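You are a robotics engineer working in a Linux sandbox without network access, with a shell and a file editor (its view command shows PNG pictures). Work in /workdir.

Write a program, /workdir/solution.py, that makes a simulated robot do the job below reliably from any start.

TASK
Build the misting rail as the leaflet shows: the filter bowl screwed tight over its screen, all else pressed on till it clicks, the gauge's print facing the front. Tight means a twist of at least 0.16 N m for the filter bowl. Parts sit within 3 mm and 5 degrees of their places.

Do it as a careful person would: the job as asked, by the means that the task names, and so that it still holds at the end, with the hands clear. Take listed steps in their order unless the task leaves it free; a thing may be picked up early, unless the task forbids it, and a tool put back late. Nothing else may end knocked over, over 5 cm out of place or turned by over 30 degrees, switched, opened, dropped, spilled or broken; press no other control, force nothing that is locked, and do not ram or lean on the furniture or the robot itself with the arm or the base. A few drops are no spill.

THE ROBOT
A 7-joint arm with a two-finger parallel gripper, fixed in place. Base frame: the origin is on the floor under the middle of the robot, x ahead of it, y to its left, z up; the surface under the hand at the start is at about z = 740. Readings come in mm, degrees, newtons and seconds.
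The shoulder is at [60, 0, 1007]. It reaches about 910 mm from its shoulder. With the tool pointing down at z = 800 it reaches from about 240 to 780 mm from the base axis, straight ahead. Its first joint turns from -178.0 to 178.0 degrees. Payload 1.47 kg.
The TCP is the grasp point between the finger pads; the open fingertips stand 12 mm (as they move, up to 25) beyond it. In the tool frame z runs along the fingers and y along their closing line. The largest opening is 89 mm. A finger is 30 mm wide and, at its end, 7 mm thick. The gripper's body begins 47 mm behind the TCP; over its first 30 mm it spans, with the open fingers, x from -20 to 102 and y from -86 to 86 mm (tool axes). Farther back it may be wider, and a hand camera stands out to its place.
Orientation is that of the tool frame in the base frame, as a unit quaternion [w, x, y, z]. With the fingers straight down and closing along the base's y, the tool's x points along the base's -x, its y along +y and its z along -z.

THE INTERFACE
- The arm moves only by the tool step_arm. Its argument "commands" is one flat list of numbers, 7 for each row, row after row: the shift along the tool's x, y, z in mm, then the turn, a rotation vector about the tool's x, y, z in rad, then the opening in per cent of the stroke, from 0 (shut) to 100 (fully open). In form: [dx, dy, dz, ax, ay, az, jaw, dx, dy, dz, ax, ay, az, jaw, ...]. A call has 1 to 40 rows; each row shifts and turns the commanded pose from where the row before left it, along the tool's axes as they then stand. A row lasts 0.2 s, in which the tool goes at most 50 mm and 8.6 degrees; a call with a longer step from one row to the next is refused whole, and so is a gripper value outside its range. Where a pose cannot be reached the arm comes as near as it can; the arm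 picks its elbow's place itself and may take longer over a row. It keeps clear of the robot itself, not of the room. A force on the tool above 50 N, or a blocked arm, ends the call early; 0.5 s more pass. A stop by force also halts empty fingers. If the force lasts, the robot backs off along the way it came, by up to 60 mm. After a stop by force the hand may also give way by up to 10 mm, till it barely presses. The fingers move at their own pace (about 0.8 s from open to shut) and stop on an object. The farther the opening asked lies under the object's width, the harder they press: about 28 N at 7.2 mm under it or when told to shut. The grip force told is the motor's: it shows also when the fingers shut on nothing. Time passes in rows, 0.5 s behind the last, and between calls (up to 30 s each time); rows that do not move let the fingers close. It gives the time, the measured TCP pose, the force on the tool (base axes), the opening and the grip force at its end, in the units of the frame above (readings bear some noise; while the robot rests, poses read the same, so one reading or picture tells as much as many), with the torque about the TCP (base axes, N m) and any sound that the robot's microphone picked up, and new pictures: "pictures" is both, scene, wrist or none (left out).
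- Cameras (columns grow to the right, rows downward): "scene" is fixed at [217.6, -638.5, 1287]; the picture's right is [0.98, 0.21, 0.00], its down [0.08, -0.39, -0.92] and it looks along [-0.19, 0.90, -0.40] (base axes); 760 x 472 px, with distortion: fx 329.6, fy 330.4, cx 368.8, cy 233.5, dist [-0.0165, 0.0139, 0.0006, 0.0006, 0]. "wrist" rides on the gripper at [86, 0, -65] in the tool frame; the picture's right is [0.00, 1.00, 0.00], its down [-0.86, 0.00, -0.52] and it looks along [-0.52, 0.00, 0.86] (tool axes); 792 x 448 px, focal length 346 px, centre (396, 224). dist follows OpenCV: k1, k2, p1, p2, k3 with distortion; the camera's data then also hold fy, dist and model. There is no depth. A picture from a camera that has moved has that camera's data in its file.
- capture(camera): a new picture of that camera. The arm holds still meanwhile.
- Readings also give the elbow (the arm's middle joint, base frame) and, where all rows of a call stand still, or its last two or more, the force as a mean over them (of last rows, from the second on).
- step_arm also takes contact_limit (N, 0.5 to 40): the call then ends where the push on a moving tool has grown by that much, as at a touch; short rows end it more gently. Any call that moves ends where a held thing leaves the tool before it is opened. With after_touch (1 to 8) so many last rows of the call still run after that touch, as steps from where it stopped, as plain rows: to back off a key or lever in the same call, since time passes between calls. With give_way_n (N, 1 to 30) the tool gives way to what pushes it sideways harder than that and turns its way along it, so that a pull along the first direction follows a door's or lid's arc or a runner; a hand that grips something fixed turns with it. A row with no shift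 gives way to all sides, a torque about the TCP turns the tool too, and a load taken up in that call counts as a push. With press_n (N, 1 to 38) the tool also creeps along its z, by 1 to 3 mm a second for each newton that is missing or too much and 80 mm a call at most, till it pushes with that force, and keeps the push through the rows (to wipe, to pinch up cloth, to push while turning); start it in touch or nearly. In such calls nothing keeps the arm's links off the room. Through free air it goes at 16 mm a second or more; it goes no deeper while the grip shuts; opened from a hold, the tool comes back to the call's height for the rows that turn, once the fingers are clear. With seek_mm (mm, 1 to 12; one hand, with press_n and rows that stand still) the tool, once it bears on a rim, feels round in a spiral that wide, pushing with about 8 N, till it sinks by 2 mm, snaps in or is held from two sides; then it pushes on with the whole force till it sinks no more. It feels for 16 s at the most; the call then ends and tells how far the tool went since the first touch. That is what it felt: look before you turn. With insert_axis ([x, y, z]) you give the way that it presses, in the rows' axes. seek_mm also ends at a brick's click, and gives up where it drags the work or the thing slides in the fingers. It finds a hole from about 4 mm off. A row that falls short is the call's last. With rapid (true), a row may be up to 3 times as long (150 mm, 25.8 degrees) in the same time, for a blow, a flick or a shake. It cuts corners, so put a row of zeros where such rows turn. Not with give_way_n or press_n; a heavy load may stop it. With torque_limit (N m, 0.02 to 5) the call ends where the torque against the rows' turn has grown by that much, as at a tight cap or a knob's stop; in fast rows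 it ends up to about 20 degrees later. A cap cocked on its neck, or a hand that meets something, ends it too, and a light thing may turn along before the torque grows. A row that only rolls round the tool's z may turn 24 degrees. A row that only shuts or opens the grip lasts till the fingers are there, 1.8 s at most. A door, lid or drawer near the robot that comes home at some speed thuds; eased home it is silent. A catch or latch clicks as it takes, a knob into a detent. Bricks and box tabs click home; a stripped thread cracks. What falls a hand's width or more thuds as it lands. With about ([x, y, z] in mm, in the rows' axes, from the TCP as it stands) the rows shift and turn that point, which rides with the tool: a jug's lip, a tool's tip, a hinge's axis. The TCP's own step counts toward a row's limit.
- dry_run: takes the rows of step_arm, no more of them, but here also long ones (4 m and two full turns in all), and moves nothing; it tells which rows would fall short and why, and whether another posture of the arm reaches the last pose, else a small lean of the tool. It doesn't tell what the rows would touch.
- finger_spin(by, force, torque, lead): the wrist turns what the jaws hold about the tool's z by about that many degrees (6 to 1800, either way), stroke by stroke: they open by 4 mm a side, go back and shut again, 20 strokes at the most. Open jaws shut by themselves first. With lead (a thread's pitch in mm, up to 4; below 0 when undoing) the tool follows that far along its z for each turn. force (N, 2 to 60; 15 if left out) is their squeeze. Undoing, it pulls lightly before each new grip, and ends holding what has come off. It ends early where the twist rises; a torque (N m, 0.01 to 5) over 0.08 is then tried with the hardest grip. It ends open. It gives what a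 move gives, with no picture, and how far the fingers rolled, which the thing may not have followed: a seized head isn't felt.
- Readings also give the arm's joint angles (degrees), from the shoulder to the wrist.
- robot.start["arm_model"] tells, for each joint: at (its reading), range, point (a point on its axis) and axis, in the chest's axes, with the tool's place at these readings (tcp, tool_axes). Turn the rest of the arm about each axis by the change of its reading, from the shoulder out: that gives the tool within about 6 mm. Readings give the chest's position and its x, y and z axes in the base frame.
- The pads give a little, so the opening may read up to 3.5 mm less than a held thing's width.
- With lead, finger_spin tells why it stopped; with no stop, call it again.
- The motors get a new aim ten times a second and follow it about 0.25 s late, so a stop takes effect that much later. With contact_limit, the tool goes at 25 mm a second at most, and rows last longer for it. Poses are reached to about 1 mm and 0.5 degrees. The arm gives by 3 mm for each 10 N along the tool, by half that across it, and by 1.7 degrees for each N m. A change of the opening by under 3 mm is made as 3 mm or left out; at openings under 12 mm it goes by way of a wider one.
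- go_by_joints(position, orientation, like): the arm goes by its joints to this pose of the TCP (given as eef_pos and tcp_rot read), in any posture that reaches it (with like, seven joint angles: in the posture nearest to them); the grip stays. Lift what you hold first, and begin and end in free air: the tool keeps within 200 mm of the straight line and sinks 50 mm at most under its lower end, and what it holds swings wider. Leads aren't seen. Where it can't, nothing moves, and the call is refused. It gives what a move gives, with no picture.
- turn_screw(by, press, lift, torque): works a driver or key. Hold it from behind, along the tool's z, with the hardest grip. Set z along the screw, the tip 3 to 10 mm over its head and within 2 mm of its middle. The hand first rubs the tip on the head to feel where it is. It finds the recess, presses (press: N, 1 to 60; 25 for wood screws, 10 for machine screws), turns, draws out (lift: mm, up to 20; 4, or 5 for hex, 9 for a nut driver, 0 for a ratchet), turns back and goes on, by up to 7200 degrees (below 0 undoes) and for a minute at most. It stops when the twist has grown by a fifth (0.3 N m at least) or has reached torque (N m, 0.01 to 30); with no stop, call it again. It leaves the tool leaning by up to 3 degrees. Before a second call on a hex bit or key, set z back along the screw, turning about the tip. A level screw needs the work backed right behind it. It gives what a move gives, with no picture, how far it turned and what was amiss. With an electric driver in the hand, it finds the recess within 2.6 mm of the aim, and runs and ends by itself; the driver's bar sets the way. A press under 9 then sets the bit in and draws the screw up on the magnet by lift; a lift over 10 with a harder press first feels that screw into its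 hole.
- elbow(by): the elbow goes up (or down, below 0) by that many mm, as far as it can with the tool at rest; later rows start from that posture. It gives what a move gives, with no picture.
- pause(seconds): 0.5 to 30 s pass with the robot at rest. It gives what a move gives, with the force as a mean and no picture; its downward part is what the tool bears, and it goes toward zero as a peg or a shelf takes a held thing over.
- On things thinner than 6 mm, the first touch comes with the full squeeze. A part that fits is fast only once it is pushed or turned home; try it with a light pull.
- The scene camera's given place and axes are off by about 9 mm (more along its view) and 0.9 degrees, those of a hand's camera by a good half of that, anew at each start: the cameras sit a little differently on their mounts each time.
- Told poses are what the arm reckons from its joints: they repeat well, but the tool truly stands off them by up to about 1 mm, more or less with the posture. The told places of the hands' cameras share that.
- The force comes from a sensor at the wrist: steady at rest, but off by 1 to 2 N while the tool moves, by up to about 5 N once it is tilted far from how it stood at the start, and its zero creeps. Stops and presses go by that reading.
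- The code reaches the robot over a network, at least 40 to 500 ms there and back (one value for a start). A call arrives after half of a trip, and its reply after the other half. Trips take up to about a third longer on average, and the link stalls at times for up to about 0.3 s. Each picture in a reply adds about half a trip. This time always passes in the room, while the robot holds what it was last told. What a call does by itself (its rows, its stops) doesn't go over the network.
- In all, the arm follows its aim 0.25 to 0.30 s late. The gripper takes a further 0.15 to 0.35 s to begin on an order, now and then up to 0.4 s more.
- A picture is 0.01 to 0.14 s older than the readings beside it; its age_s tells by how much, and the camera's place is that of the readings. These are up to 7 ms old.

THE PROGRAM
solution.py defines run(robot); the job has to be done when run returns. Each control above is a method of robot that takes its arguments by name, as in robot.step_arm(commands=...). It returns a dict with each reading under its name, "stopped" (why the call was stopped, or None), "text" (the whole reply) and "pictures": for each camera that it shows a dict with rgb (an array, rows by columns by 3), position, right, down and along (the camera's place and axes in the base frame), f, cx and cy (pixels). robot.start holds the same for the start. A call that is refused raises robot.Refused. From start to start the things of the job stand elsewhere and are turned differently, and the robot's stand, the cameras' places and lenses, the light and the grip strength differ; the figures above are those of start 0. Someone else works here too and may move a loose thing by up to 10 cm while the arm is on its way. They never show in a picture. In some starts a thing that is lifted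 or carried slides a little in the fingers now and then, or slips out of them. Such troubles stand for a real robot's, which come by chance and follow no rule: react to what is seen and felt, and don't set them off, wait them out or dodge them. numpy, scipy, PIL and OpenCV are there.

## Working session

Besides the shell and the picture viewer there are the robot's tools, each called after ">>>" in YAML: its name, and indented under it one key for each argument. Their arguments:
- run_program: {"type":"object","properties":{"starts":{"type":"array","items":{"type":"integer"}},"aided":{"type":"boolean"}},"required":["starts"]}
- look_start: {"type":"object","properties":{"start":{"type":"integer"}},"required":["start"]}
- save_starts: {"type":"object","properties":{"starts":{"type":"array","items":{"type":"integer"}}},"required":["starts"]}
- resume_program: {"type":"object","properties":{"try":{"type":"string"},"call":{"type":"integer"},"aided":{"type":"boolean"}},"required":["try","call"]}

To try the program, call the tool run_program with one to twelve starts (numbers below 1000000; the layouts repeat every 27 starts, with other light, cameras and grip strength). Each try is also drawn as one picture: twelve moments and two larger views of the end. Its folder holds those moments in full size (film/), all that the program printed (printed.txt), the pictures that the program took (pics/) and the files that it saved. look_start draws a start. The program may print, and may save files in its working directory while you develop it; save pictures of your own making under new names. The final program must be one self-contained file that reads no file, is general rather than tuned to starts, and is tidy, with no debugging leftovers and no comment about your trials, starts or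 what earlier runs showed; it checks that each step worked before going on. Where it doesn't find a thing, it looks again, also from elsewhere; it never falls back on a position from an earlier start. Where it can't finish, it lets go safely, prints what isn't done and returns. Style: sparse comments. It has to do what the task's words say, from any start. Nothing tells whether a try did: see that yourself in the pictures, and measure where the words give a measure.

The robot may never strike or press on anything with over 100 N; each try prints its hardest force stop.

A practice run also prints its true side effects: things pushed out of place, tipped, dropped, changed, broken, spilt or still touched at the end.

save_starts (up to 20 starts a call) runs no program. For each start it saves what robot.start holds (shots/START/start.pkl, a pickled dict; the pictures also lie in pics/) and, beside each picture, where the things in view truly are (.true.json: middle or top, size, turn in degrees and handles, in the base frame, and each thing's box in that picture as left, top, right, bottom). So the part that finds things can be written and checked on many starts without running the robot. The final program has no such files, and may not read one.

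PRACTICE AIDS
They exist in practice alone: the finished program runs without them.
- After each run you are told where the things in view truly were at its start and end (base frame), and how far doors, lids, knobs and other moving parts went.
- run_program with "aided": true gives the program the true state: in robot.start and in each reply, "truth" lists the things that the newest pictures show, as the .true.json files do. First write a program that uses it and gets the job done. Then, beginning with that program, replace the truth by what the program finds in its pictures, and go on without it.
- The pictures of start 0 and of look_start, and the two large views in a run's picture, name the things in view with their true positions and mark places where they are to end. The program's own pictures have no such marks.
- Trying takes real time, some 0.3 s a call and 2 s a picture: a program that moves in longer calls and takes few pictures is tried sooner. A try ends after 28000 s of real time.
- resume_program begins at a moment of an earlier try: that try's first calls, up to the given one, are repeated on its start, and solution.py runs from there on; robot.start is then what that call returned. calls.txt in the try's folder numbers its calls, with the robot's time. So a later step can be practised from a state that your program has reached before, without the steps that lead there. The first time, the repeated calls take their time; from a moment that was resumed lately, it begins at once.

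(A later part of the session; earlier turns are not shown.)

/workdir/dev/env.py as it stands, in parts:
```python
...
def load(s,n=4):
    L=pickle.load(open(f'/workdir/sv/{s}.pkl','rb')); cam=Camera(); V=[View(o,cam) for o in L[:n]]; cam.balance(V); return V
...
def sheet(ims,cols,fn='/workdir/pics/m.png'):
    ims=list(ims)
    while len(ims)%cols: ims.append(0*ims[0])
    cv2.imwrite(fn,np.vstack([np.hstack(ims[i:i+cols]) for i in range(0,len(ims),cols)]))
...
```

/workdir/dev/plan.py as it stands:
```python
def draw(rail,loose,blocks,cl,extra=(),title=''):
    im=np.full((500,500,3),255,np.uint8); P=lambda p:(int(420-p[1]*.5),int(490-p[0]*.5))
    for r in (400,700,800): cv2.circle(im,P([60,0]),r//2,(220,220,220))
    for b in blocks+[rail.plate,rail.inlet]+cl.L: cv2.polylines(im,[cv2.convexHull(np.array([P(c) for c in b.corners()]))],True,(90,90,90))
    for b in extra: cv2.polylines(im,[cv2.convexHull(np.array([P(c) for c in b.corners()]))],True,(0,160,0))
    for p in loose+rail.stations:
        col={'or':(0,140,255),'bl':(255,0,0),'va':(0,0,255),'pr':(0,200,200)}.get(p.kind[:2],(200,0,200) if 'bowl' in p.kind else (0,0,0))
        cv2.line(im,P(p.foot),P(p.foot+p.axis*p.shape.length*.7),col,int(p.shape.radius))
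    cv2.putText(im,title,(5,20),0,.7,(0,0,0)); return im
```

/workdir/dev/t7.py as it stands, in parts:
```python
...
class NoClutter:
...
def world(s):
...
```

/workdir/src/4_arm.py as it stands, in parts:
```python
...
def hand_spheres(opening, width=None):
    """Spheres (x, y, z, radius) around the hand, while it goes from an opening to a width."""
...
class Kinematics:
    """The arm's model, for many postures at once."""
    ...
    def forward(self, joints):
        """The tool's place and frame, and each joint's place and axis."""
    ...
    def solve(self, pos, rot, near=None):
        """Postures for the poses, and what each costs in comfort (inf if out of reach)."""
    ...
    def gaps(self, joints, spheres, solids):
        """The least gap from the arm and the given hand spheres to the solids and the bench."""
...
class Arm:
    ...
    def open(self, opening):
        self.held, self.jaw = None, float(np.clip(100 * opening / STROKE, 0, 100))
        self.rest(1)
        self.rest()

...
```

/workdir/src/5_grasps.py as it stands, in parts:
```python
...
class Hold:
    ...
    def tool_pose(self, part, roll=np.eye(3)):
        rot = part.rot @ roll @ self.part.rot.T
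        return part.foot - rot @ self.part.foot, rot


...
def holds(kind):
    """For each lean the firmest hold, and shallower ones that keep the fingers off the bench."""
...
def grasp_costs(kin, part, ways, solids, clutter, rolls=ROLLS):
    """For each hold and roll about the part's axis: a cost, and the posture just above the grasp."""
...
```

View /workdir/pics/m.png

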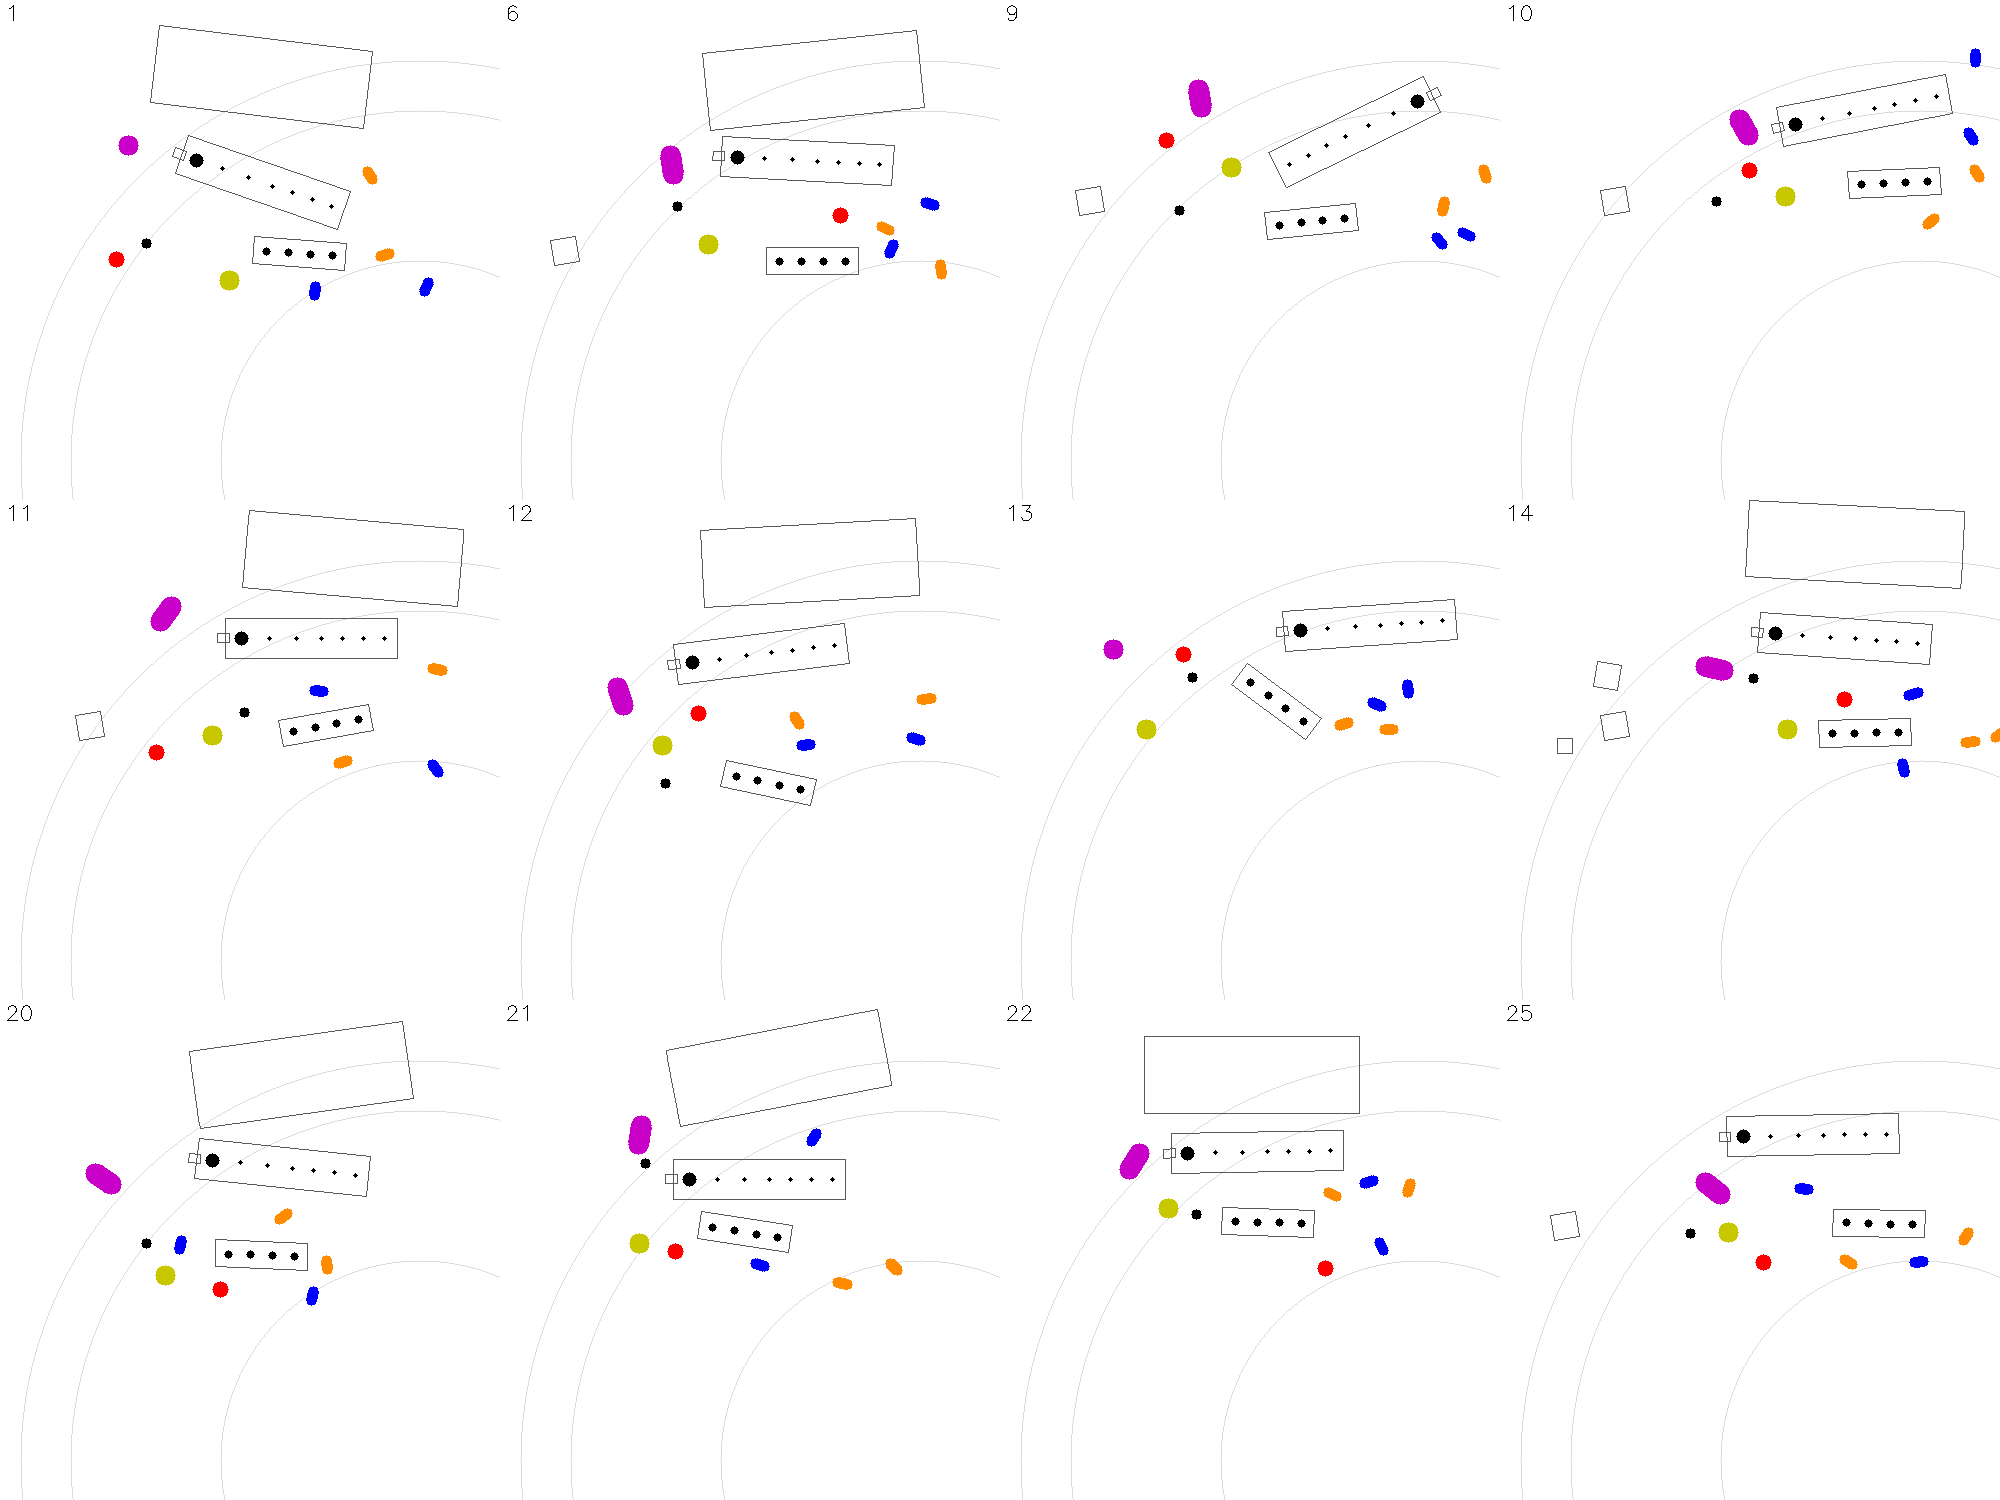

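```bash
cd /workdir && cat > dev/t9.py <<'E'
exec(open('/workdir/dev/t7.py').read().split("if __name__")[0]); exec(open('/workdir/dev/plan.py').read())
print(kin.points, kin.tcp, kin.limits)
for s in (9,20,21):
    rail,loose,blocks,cl=world(s); p=[q for q in loose if 'bowl' in q.kind][0]; W=holds(p.kind)
    c,ab=grasp_costs(kin,p,W,[],NoClutter([]))
    R=[q for q in loose if 'long' in q.kind]; print(s,p.middle,[q.foot for q in R])
    for h,k in zip(*np.where(np.isfinite(c))):
        pos,rot=W[h].tool_pose(p,ROLLS[k]); j,_=kin.solve(pos[None],rot[None]); pts=kin.forward(j)[2][0]
        print('  ',W[h].skew,round(c[h,k],1),'tilt',round(np.degrees(np.arccos(-rot[2,2]))),'cam up',rot[2,0].round(1),j[0].round(),'J6',pts[5].round(),'el',pts[3].round(),kin.gaps(j,np.zeros((0,4)),R).round(),kin.gaps(j,hand_spheres(50),R+rail.solids).round())
E
python dev/t9.py
```

```text
[[  60.1    0.1 1007. ]
 [  60.1    0.1 1007. ]
 [  62.     8.  1299.9]
 [  74.1   59.  1298.4]
 [ 154.6  399.  1333.7]
 [ 154.6  399.  1333.7]
 [ 172.2  473.  1236.7]] [ 172.2  473.  1086.9] [[-175.  175.]
 [-116.  118.]
 [-175.  175.]
 [  -3.  181.]
 [-175.  175.]
 [ -95.  178.]
 [-175.  175.]]
9 [775.  439.  759.3] [array([530., 282., 755.]), array([535., 238., 755.])]
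   False 0.7 tilt 45 cam up 0.7 [ 43.  73. -20.  53. -20.  17.  53.] J6 [572. 349. 916.] el [ 287.  188. 1045.] [-1.] [-1.]
   False 0.7 tilt 45 cam up 0.7 [ 43.  73. -20.  53. -20.  17.  53.] J6 [571. 349. 913.] el [ 287.  189. 1043.] [-2.] [-2.]
   False 0.7 tilt 45 cam up 0.7 [ 43.  74. -20.  53. -20.  17.  53.] J6 [571. 349. 911.] el [ 287.  189. 1042.] [-2.] [-2.]
   False 0.7 tilt 60 cam up 0.9 [ 56.  81. -48.  61. -24.  -0.  82.] J6 [561. 333. 885.] el [ 255.  224. 1020.] [-22.] [-22.]
   False 0.8 tilt 60 cam up 0.9 [ 57.  81. -48.  62. -24.  -0.  82.] J6 [559. 333. 882.] el [ 254.  226. 1019.] [-24.] [-24.]
   True 0.0 tilt 45 cam up 0.7 [32. 70. -1. 60. -1.  5.  3.] J6 [575. 317. 895.] el [ 309.  156. 1058.] [-24.] [-24.]
   True 0.6 tilt 45 cam up 0.7 [ 21.  73.  19.  55.  18.  15. -49.] J6 [599. 301. 914.] el [ 330.  119. 1047.] [-8.] [-8.]
   True 0.0 tilt 60 cam up 0.9 [ 34.  74.  -4.  64.   0. -19.   4.] J6 [555. 304. 830.] el [ 309.  161. 1035.] [-51.] [-51.]
   True 0.7 tilt 60 cam up 0.9 [  7.  81.  48.  62.  20.  -3. -76.] J6 [578. 301. 880.] el [ 348.   75. 1019.] [-29.] [-29.]
20 [627.  640.  759.3] [array([472., 383., 755.]), array([471., 339., 755.])]
   False 0.6 tilt 45 cam up 0.7 [ 45.  74.   7.  53.   5.   9. -16.] J6 [473. 458. 897.] el [ 266.  212. 1040.] [-9.] [-9.]
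   False 0.6 tilt 45 cam up 0.7 [ 44.  74.   8.  53.   5.   8. -16.] J6 [473. 457. 893.] el [ 266.  212. 1038.] [-12.] [-12.]
   False 0.6 tilt 45 cam up 0.7 [ 44.  74.   8.  53.   5.   8. -16.] J6 [473. 457. 892.] el [ 266.  212. 1037.] [-13.] [-13.]
   False 0.2 tilt 60 cam up 0.9 [ 38.  78.  22.  59.   0. -15. -25.] J6 [451. 444. 835.] el [ 283.  197. 1018.] [-25.] [-25.]
   False 0.2 tilt 60 cam up 0.9 [ 37.  78.  22.  60.   0. -15. -25.] J6 [450. 443. 831.] el [ 284.  196. 1018.] [-24.] [-24.]
   True 1.1 tilt 45 cam up 0.7 [ 56.  77. -15.  46. -13.  16.  36.] J6 [462. 482. 906.] el [ 238.  238. 1023.] [-2.] [-2.]
   True 1.6 tilt 60 cam up 0.9 [ 30.  83.  40.  46.  32.  14. -85.] J6 [505. 439. 890.] el [ 299.  177. 1003.] [-21.] [-21.]
   True 0.9 tilt 60 cam up 0.9 [ 67.  83. -41.  55. -10.  -5.  58.] J6 [459. 457. 861.] el [ 207.  259. 1004.] [-9.] [-9.]
21 [718.  559.  759.3] [array([526., 415., 755.]), array([519., 372., 755.])]
   True 1.2 tilt 45 cam up 0.7 [42. 79. -4. 43. -3. 13. 10.] J6 [537. 411. 896.] el [ 283.  198. 1012.] [-38.] [-38.]
   True 1.8 tilt 60 cam up 0.9 [ 57.  85. -40.  42. -27.  13.  80.] J6 [515. 433. 884.] el [250. 228. 990.] [-50.] [-50.]
   True 0.8 tilt 60 cam up 0.9 [ 46.  82. -14.  50.   0. -11.  16.] J6 [523. 391. 832.] el [274. 206. 998.] [-61.] [-61.]
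   True 1.4 tilt 60 cam up 0.9 [ 23.  85.  42.  48.  14.   0. -63.] J6 [536. 392. 866.] el [317. 149. 994.] [-56.] [-56.]
```

```bash
cd /workdir && df -h . | tail -1; cut -c1-150 runs/008_start22/printed.txt | tail -32; tail -22 runs/008_start22/solution.py; ls runs/017_start27/pics | head -5; tail -8 runs/012_start3/printed.txt | cut -c1-260
```

```text
/dev/vda        252G  2.4G   79G   3% /
gbj err [ 0.2 -0.2  0.4] [25.6, -3.2, -8.3, 126.8, -0.5, 56.5, -17.6]
move err [ 0.2 -0.5  0.3] 0.12 [22.1, -3.3, -5.0, 127.0, -0.1, 56.3, 72.3]
gbj err [ 0.  -0.2  0.7] [-55.8, -10.1, 70.6, 126.6, 11.2, 57.4, 153.3]
            if np.linalg.norm(e)<1e-4: return q
            J=np.vstack([np.cross(Ax,pc-P).T/300,Ax.T])
            dq=J.T@np.linalg.solve(J@J.T+1e-3*np.eye(6),e)
            dq*=min(1,.4/np.abs(dq).max())
            q=np.clip(q+np.degrees(dq),s.lim[:,0],s.lim[:,1])
        return None
def run(robot):
    a=A(robot)
    sc=robot.start['pictures']['scene']
    L=[]
    def snap():
        o=a.take(robot.step_arm(commands=[0,0,0,0,0,0,a.jaw]*4,pictures='both'))
        L.append({k:v for k,v in o.items()})
    P=np.array([480,130,930.])
    az=np.degrees(np.arctan2(*(P-sc['position'])[1::-1]))
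    a.joints(P,down(az-90),like=[20,0,0,100,0,80,0]); snap()
    a.move(P,down(az-180)); snap()
    a.jaw=24; snap()
    a.jaw=0; snap()
    a.jaw=100
    a.joints(P,down(az+90),like=[20,0,0,100,0,80,60]); snap()
    pickle.dump(L,open('L.pkl','wb'))
000_scene.json
000_scene.png
000_wrist.json
000_wrist.png
002_wrist.json
tw -1 212.0 [326.8, 620.9, 828.6] F [0.21, 0.08, -0.24] M [-0.01, 0.05, -0.04] w 38.0 27.0 [] None
-91.1
tw -1 213.2 [326.8, 620.9, 828.6] F [0.28, 0.06, -0.06] M [-0.05, 0.02, -0.04] w 38.0 26.9 [] None
-89.6
tw -1 214.6 [326.8, 620.9, 828.6] F [0.3, 0.1, -0.09] M [-0.04, 0.04, -0.02] w 38.0 27.7 [] None
-88.7
tw -1 215.8 [326.8, 620.9, 828.6] F [0.42, -0.14, -0.08] M [0.02, 0.04, -0.04] w 38.0 26.8 [] None
-87.6
```

```bash
cd /workdir && cat > dev/t10.py <<'E'
exec(open('/workdir/dev/env.py').read())
ims=[]
for s in (0,2,3,4,5,7,8,12):
    st=pickle.load(open(f'shots/{s}/start.pkl','rb')); kin=Kinematics(st); pic=st['pictures']['scene']
    pos,rot,pts,ax=kin.forward(np.array(st['joint angles'])[None]); pts,ax=pts[0],ax[0]
    S=[(pts[5]+t*ax[5],46) for t in (-40,0,40)]+[(pts[5]-t*ax[4]*np.sign(ax[4]@(pts[5]-pts[3])),55) for t in (70,140,210,280)]+[(pts[3],70),(pts[6],46),(pos[0]-247*rot[0][:,2],50)]
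    def pr(p):
        W=p-pic['position']; d=W@pic['along']; return np.array([W@pic['right']/d*pic['f']+pic['cx'],W@pic['down']/d*pic['fy']+pic['cy']]),pic['f']/d
    c,k=pr((pts[5]*2+pts[3])/3); sc=.75/k; M=np.array([[sc,0,220-sc*c[0]],[0,sc,200-sc*c[1]]])
    im=cv2.warpAffine(pic['rgb'][...,::-1],M,(440,440),flags=cv2.INTER_CUBIC)
    for p,r in S:
        u,k=pr(p); u=M[:,:2]@u+M[:,2]; cv2.circle(im,(int(u[0]),int(u[1])),int(r*k*sc),(0,255,0),1)
    ims.append(im)
sheet(ims,4)
E
python dev/t10.py
```

```text
(no output)
```

View /workdir/pics/m.png

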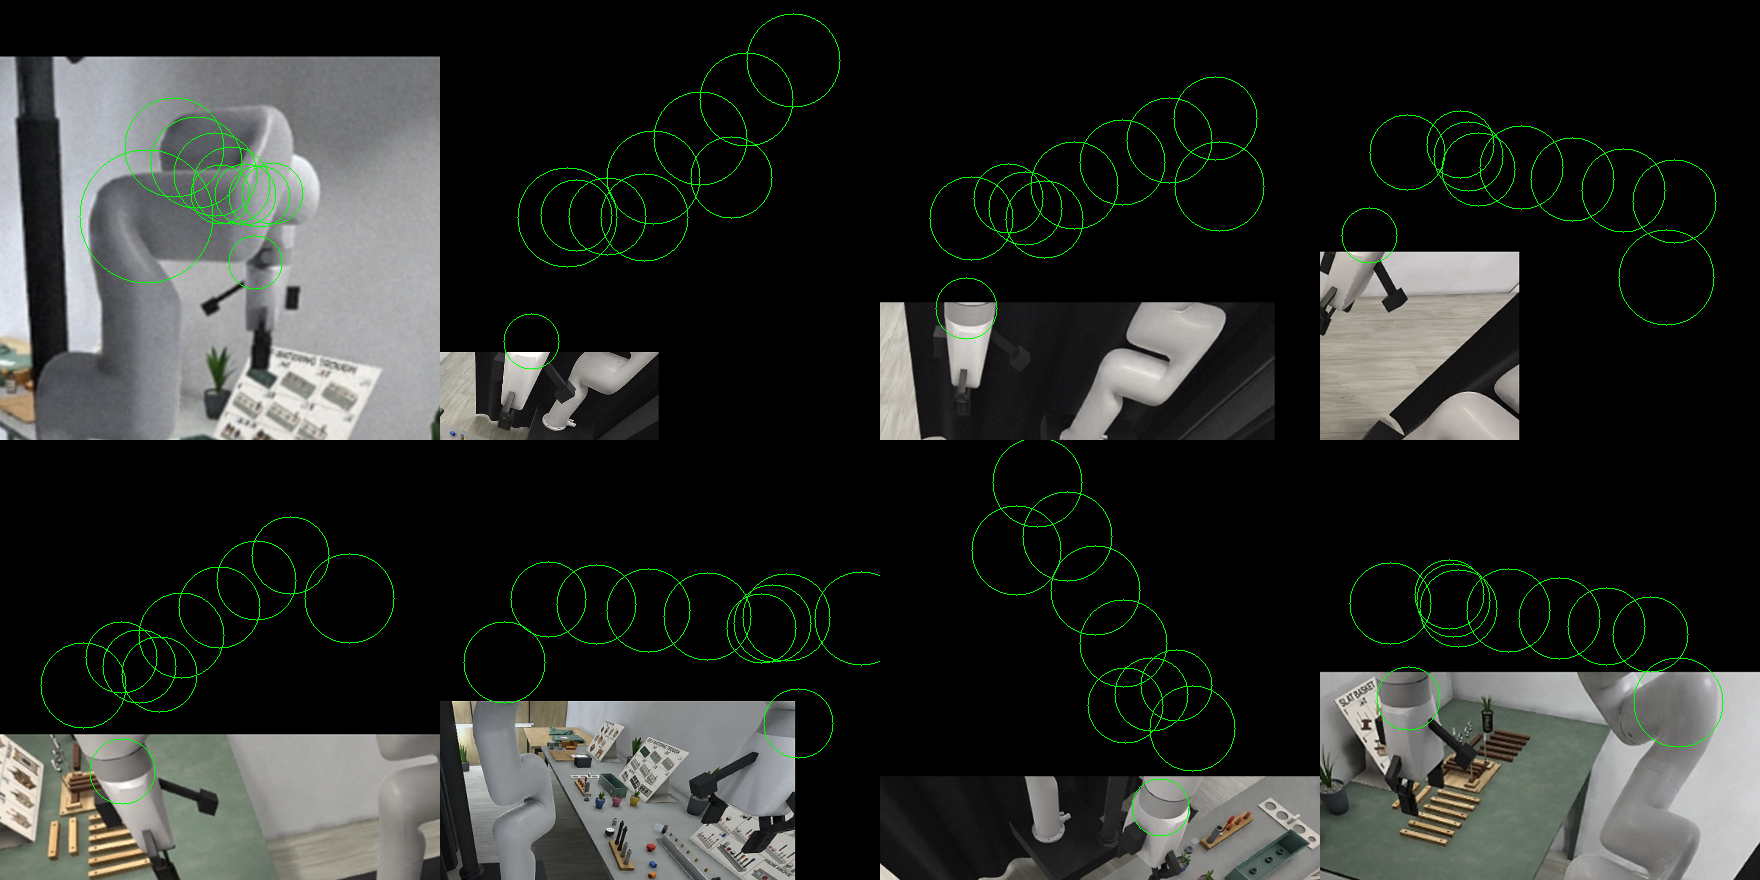

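```bash
cd /workdir && grep -l -i "lift\|slide\|drag" runs/00*/solution.py runs/01[0-3]*/solution.py; for r in runs/00[4-7]_start2 runs/009_start2; do echo == $r; cut -c1-130 $r/printed.txt | tail -12; done; grep -n "spin" runs/012_start3/printed.txt | cut -c1-330
```

```text
runs/007_start2/solution.py
== runs/004_start2
dict_keys(['stopped', 'text', 'clock', 'eef_pos', 'tcp_rot', 'ft_force', 'moment', 'gripper_width', 'grasp_force', 'joint angles',
[{'name': 'mist manifold', 'centre': [301.0, 501.0, 768.0], 'size': [356.0, 80.0, 57.0], 'yaw': -171.0, 'tilt': 0, 'foot_top_z': [
/workdir/runs/004_start2 ['.link', 'solution.py', 'printed.txt', 'pics']
move err [-0.1  0.1  0.3] 0.26 [166.3, -45.3, -76.2, 99.2, -43.6, 93.0, -175.4]
move err [ -58.2 -117.8  -25.7] 13.92 [175.5, -52.6, -77.7, 90.8, -52.2, 93.2, -175.5]
taken
dict_keys(['stopped', 'text', 'taken', 'truth', 'pictures'])
move err [  43.6 -223.6    2.9] 13.31 [175.4, -52.6, -77.6, 91.3, -52.6, 92.3, -175.1]
move err [  38.9 -169.1   85.1] 12.24 [175.1, -51.1, -79.4, 92.6, -51.2, 88.8, -175.4]
move err [-157.4 -221.4   -3.1] 12.18 [175.5, -51.2, -79.7, 92.0, -51.3, 88.9, -175.5]
move err [-156.6 -173.2   83.2] 11.83 [175.3, -51.5, -79.9, 92.2, -51.5, 88.2, -175.3]
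== runs/005_start2
gbj err [-0.2 -0.3  0. ] [54.2, 1.1, 6.2, 97.1, -0.1, 82.0, -9.5]
move err [-1.1  1.3  0.5] 0.2 [52.3, 13.6, -10.0, 127.5, 118.3, 59.2, -144.4]
move err [ 0.9 -0.2  0.2] 0.25 [67.3, 22.2, -3.2, 114.9, 139.1, 44.5, -152.0]
move err [0.7 0.1 0.8] 0.17 [63.0, 30.5, -4.5, 125.4, 142.1, 61.7, -163.4]
move err [-0.8  1.3 -0.4] 0.47 [56.1, 42.3, -11.7, 85.9, 116.9, 53.2, -129.5]
move err [ 1.4 -0.6  0.6] 0.2 [51.0, 48.3, -11.6, 94.9, 122.4, 63.9, -143.5]
== runs/006_start2
move err [-0.1 -0.9 -1.4] 0.0 [78.3, 18.4, 14.2, 100.3, -5.0, 61.9, 54.1]
move err [0.1 0.8 0.8] 0.43 [82.2, 23.8, 19.0, 92.9, -8.3, 64.8, 43.6]
move err [-1.   0.3 -0.7] 0.11 [84.8, 33.3, 15.1, 101.2, -11.2, 46.8, 45.2]
move err [ 0.6 -0.4  0.8] 0.19 [83.0, 23.2, 17.9, 93.7, -7.7, 64.0, 42.9]
move err [ 0.1  0.1 -0.1] 0.27 [72.8, -32.2, 7.1, 152.3, 4.3, 59.8, 36.4]
move err [-0.6  0.8 -0.4] 0.32 [70.9, -12.9, 10.7, 162.6, 4.5, 30.4, 37.6]
move err [ 0.3 -1.3  0.6] 0.36 [72.4, -32.5, 7.5, 152.4, 4.6, 59.8, 36.7]
move err [-0.2  1.8 -0.2] 0.12 [52.0, 36.2, -8.7, 72.7, 5.4, 71.6, 3.3]
move err [-0.1 -0.8 -1.3] 0.17 [52.5, 45.6, -8.6, 82.8, 7.8, 52.3, 1.7]
move err [ 0.2 -0.7 -0.4] 0.11 [51.9, 35.7, -8.7, 73.6, 5.4, 71.2, 3.1]
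move err [-0.2  0.3  0.1] 0.11 [52.8, 4.4, -4.9, 118.0, 0.6, 57.5, -17.4]
move err [ 0.5 -0.1  0.1] 0.34 [52.5, 7.6, -4.5, 121.1, 0.3, 51.5, -17.1]
== runs/007_start2
lifted clock: 17.4 | eef_pos: [301.7, 500.6, 799.8] | tcp_rot: [0.007, 0.997, 0.078, 0.0] | ft_force: [0.4, -0.2, -23.8] | mean fo
move err [-0.1 -0.2 -0.1] 0.31 [89.4, 27.2, -28.3, 113.9, 18.1, 43.3, 6.7]
move err [-0.6 -0.2  0.5] 0.3 [95.1, 22.7, -27.0, 120.0, 15.7, 40.7, 13.7]
stopped stopped in row 8: the force on the tool changed by as much as was asked; the commanded pose now lies on the row's line, as
move err [0.2 1.5 8.2] 0.43 [94.0, 24.5, -25.7, 120.2, 16.8, 38.5, 12.7]
down clock: 26.2 | eef_pos: [241.2, 471.5, 786.2] | tcp_rot: [-0.001, 0.926, 0.378, 0.0] | ft_force: [1.0, 0.0, -18.6] | moment: [
open clock: 29.7 | eef_pos: [239.8, 468.0, 782.0] | tcp_rot: [-0.006, 0.926, 0.378, 0.004] | ft_force: [0.5, -0.2, 0.2] | mean for
move err [1.1 1.5 1.1] 0.13 [95.3, 8.5, -27.9, 110.5, 4.6, 62.0, 21.6]
rest clock: 32.6 | eef_pos: [242.3, 471.7, 950.5] | tcp_rot: [0.0, 0.927, 0.374, -0.001] | ft_force: [0.1, -0.1, -0.1] | mean forc
rest clock: 33.7 | eef_pos: [242.3, 471.6, 950.6] | tcp_rot: [0.0, 0.927, 0.374, -0.001] | ft_force: [0.0, 0.0, -0.1] | mean force
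rest clock: 34.8 | eef_pos: [242.3, 471.6, 950.6] | tcp_rot: [0.0, 0.927, 0.374, -0.001] | ft_force: [0.0, 0.0, -0.1] | mean force
dict_keys(['stopped', 'text', 'clock', 'eef_pos', 'tcp_rot', 'ft_force', 'moment', 'gripper_width', 'grasp_force', 'joint angles',
== runs/009_start2
move err [ 0.   0.8 -0.2] 0.15 [34.4, 37.2, 1.5, 67.5, -0.9, 75.1, -4.3]
gbj err [-0.1 -0.   0.5] [34.8, 35.7, 1.5, 69.8, -0.8, 74.3, -83.7]
move err [ 0.5 -0.3 -0.2] 0.28 [33.8, 45.4, 2.5, 81.5, -2.2, 53.3, -83.4]
move err [-0.6 -0.1 -1.1] 0.16 [33.0, 36.1, 4.1, 69.5, -2.4, 74.7, -83.3]
gbj err [ 0.4 -0.1  0.3] [47.4, 5.9, -4.6, 112.8, 0.2, 61.3, 67.6]
move err [ 0.1  0.5 -0.2] 0.42 [46.8, 10.1, -4.1, 117.9, 1.4, 52.1, 66.7]
move err [-0.9  0.   0.5] 0.16 [46.5, 5.8, -3.8, 112.8, 0.9, 61.4, 67.2]
gbj err [ 0.1  0.6 -0.1] [48.3, 11.4, 1.4, 105.8, -0.3, 62.8, -15.4]
move err [ 0.1 -0.6  0.3] 0.42 [47.9, 15.0, 1.7, 111.2, -0.6, 53.9, -14.7]
move err [-0.3 -0.3 -0.6] 0.0 [47.5, 11.1, 2.1, 106.2, -0.5, 62.7, -14.7]
gbj err [ 0.5 -0.2  0.5] [43.9, 0.8, 9.6, 118.8, -0.1, 60.3, -101.4]
move err [-0.4  0.  -0.3] 0.13 [43.7, 5.2, 10.0, 124.3, -1.1, 50.6, -100.6]
28:spin 185.3 [327.6, 620.7, 828.4] F [-0.31, -0.31, -0.35] M [0.01, 0.02, 0.0] w 56.8 0.1 ['fingers rolled: 1000.0', 'strokes: 7'] None
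```

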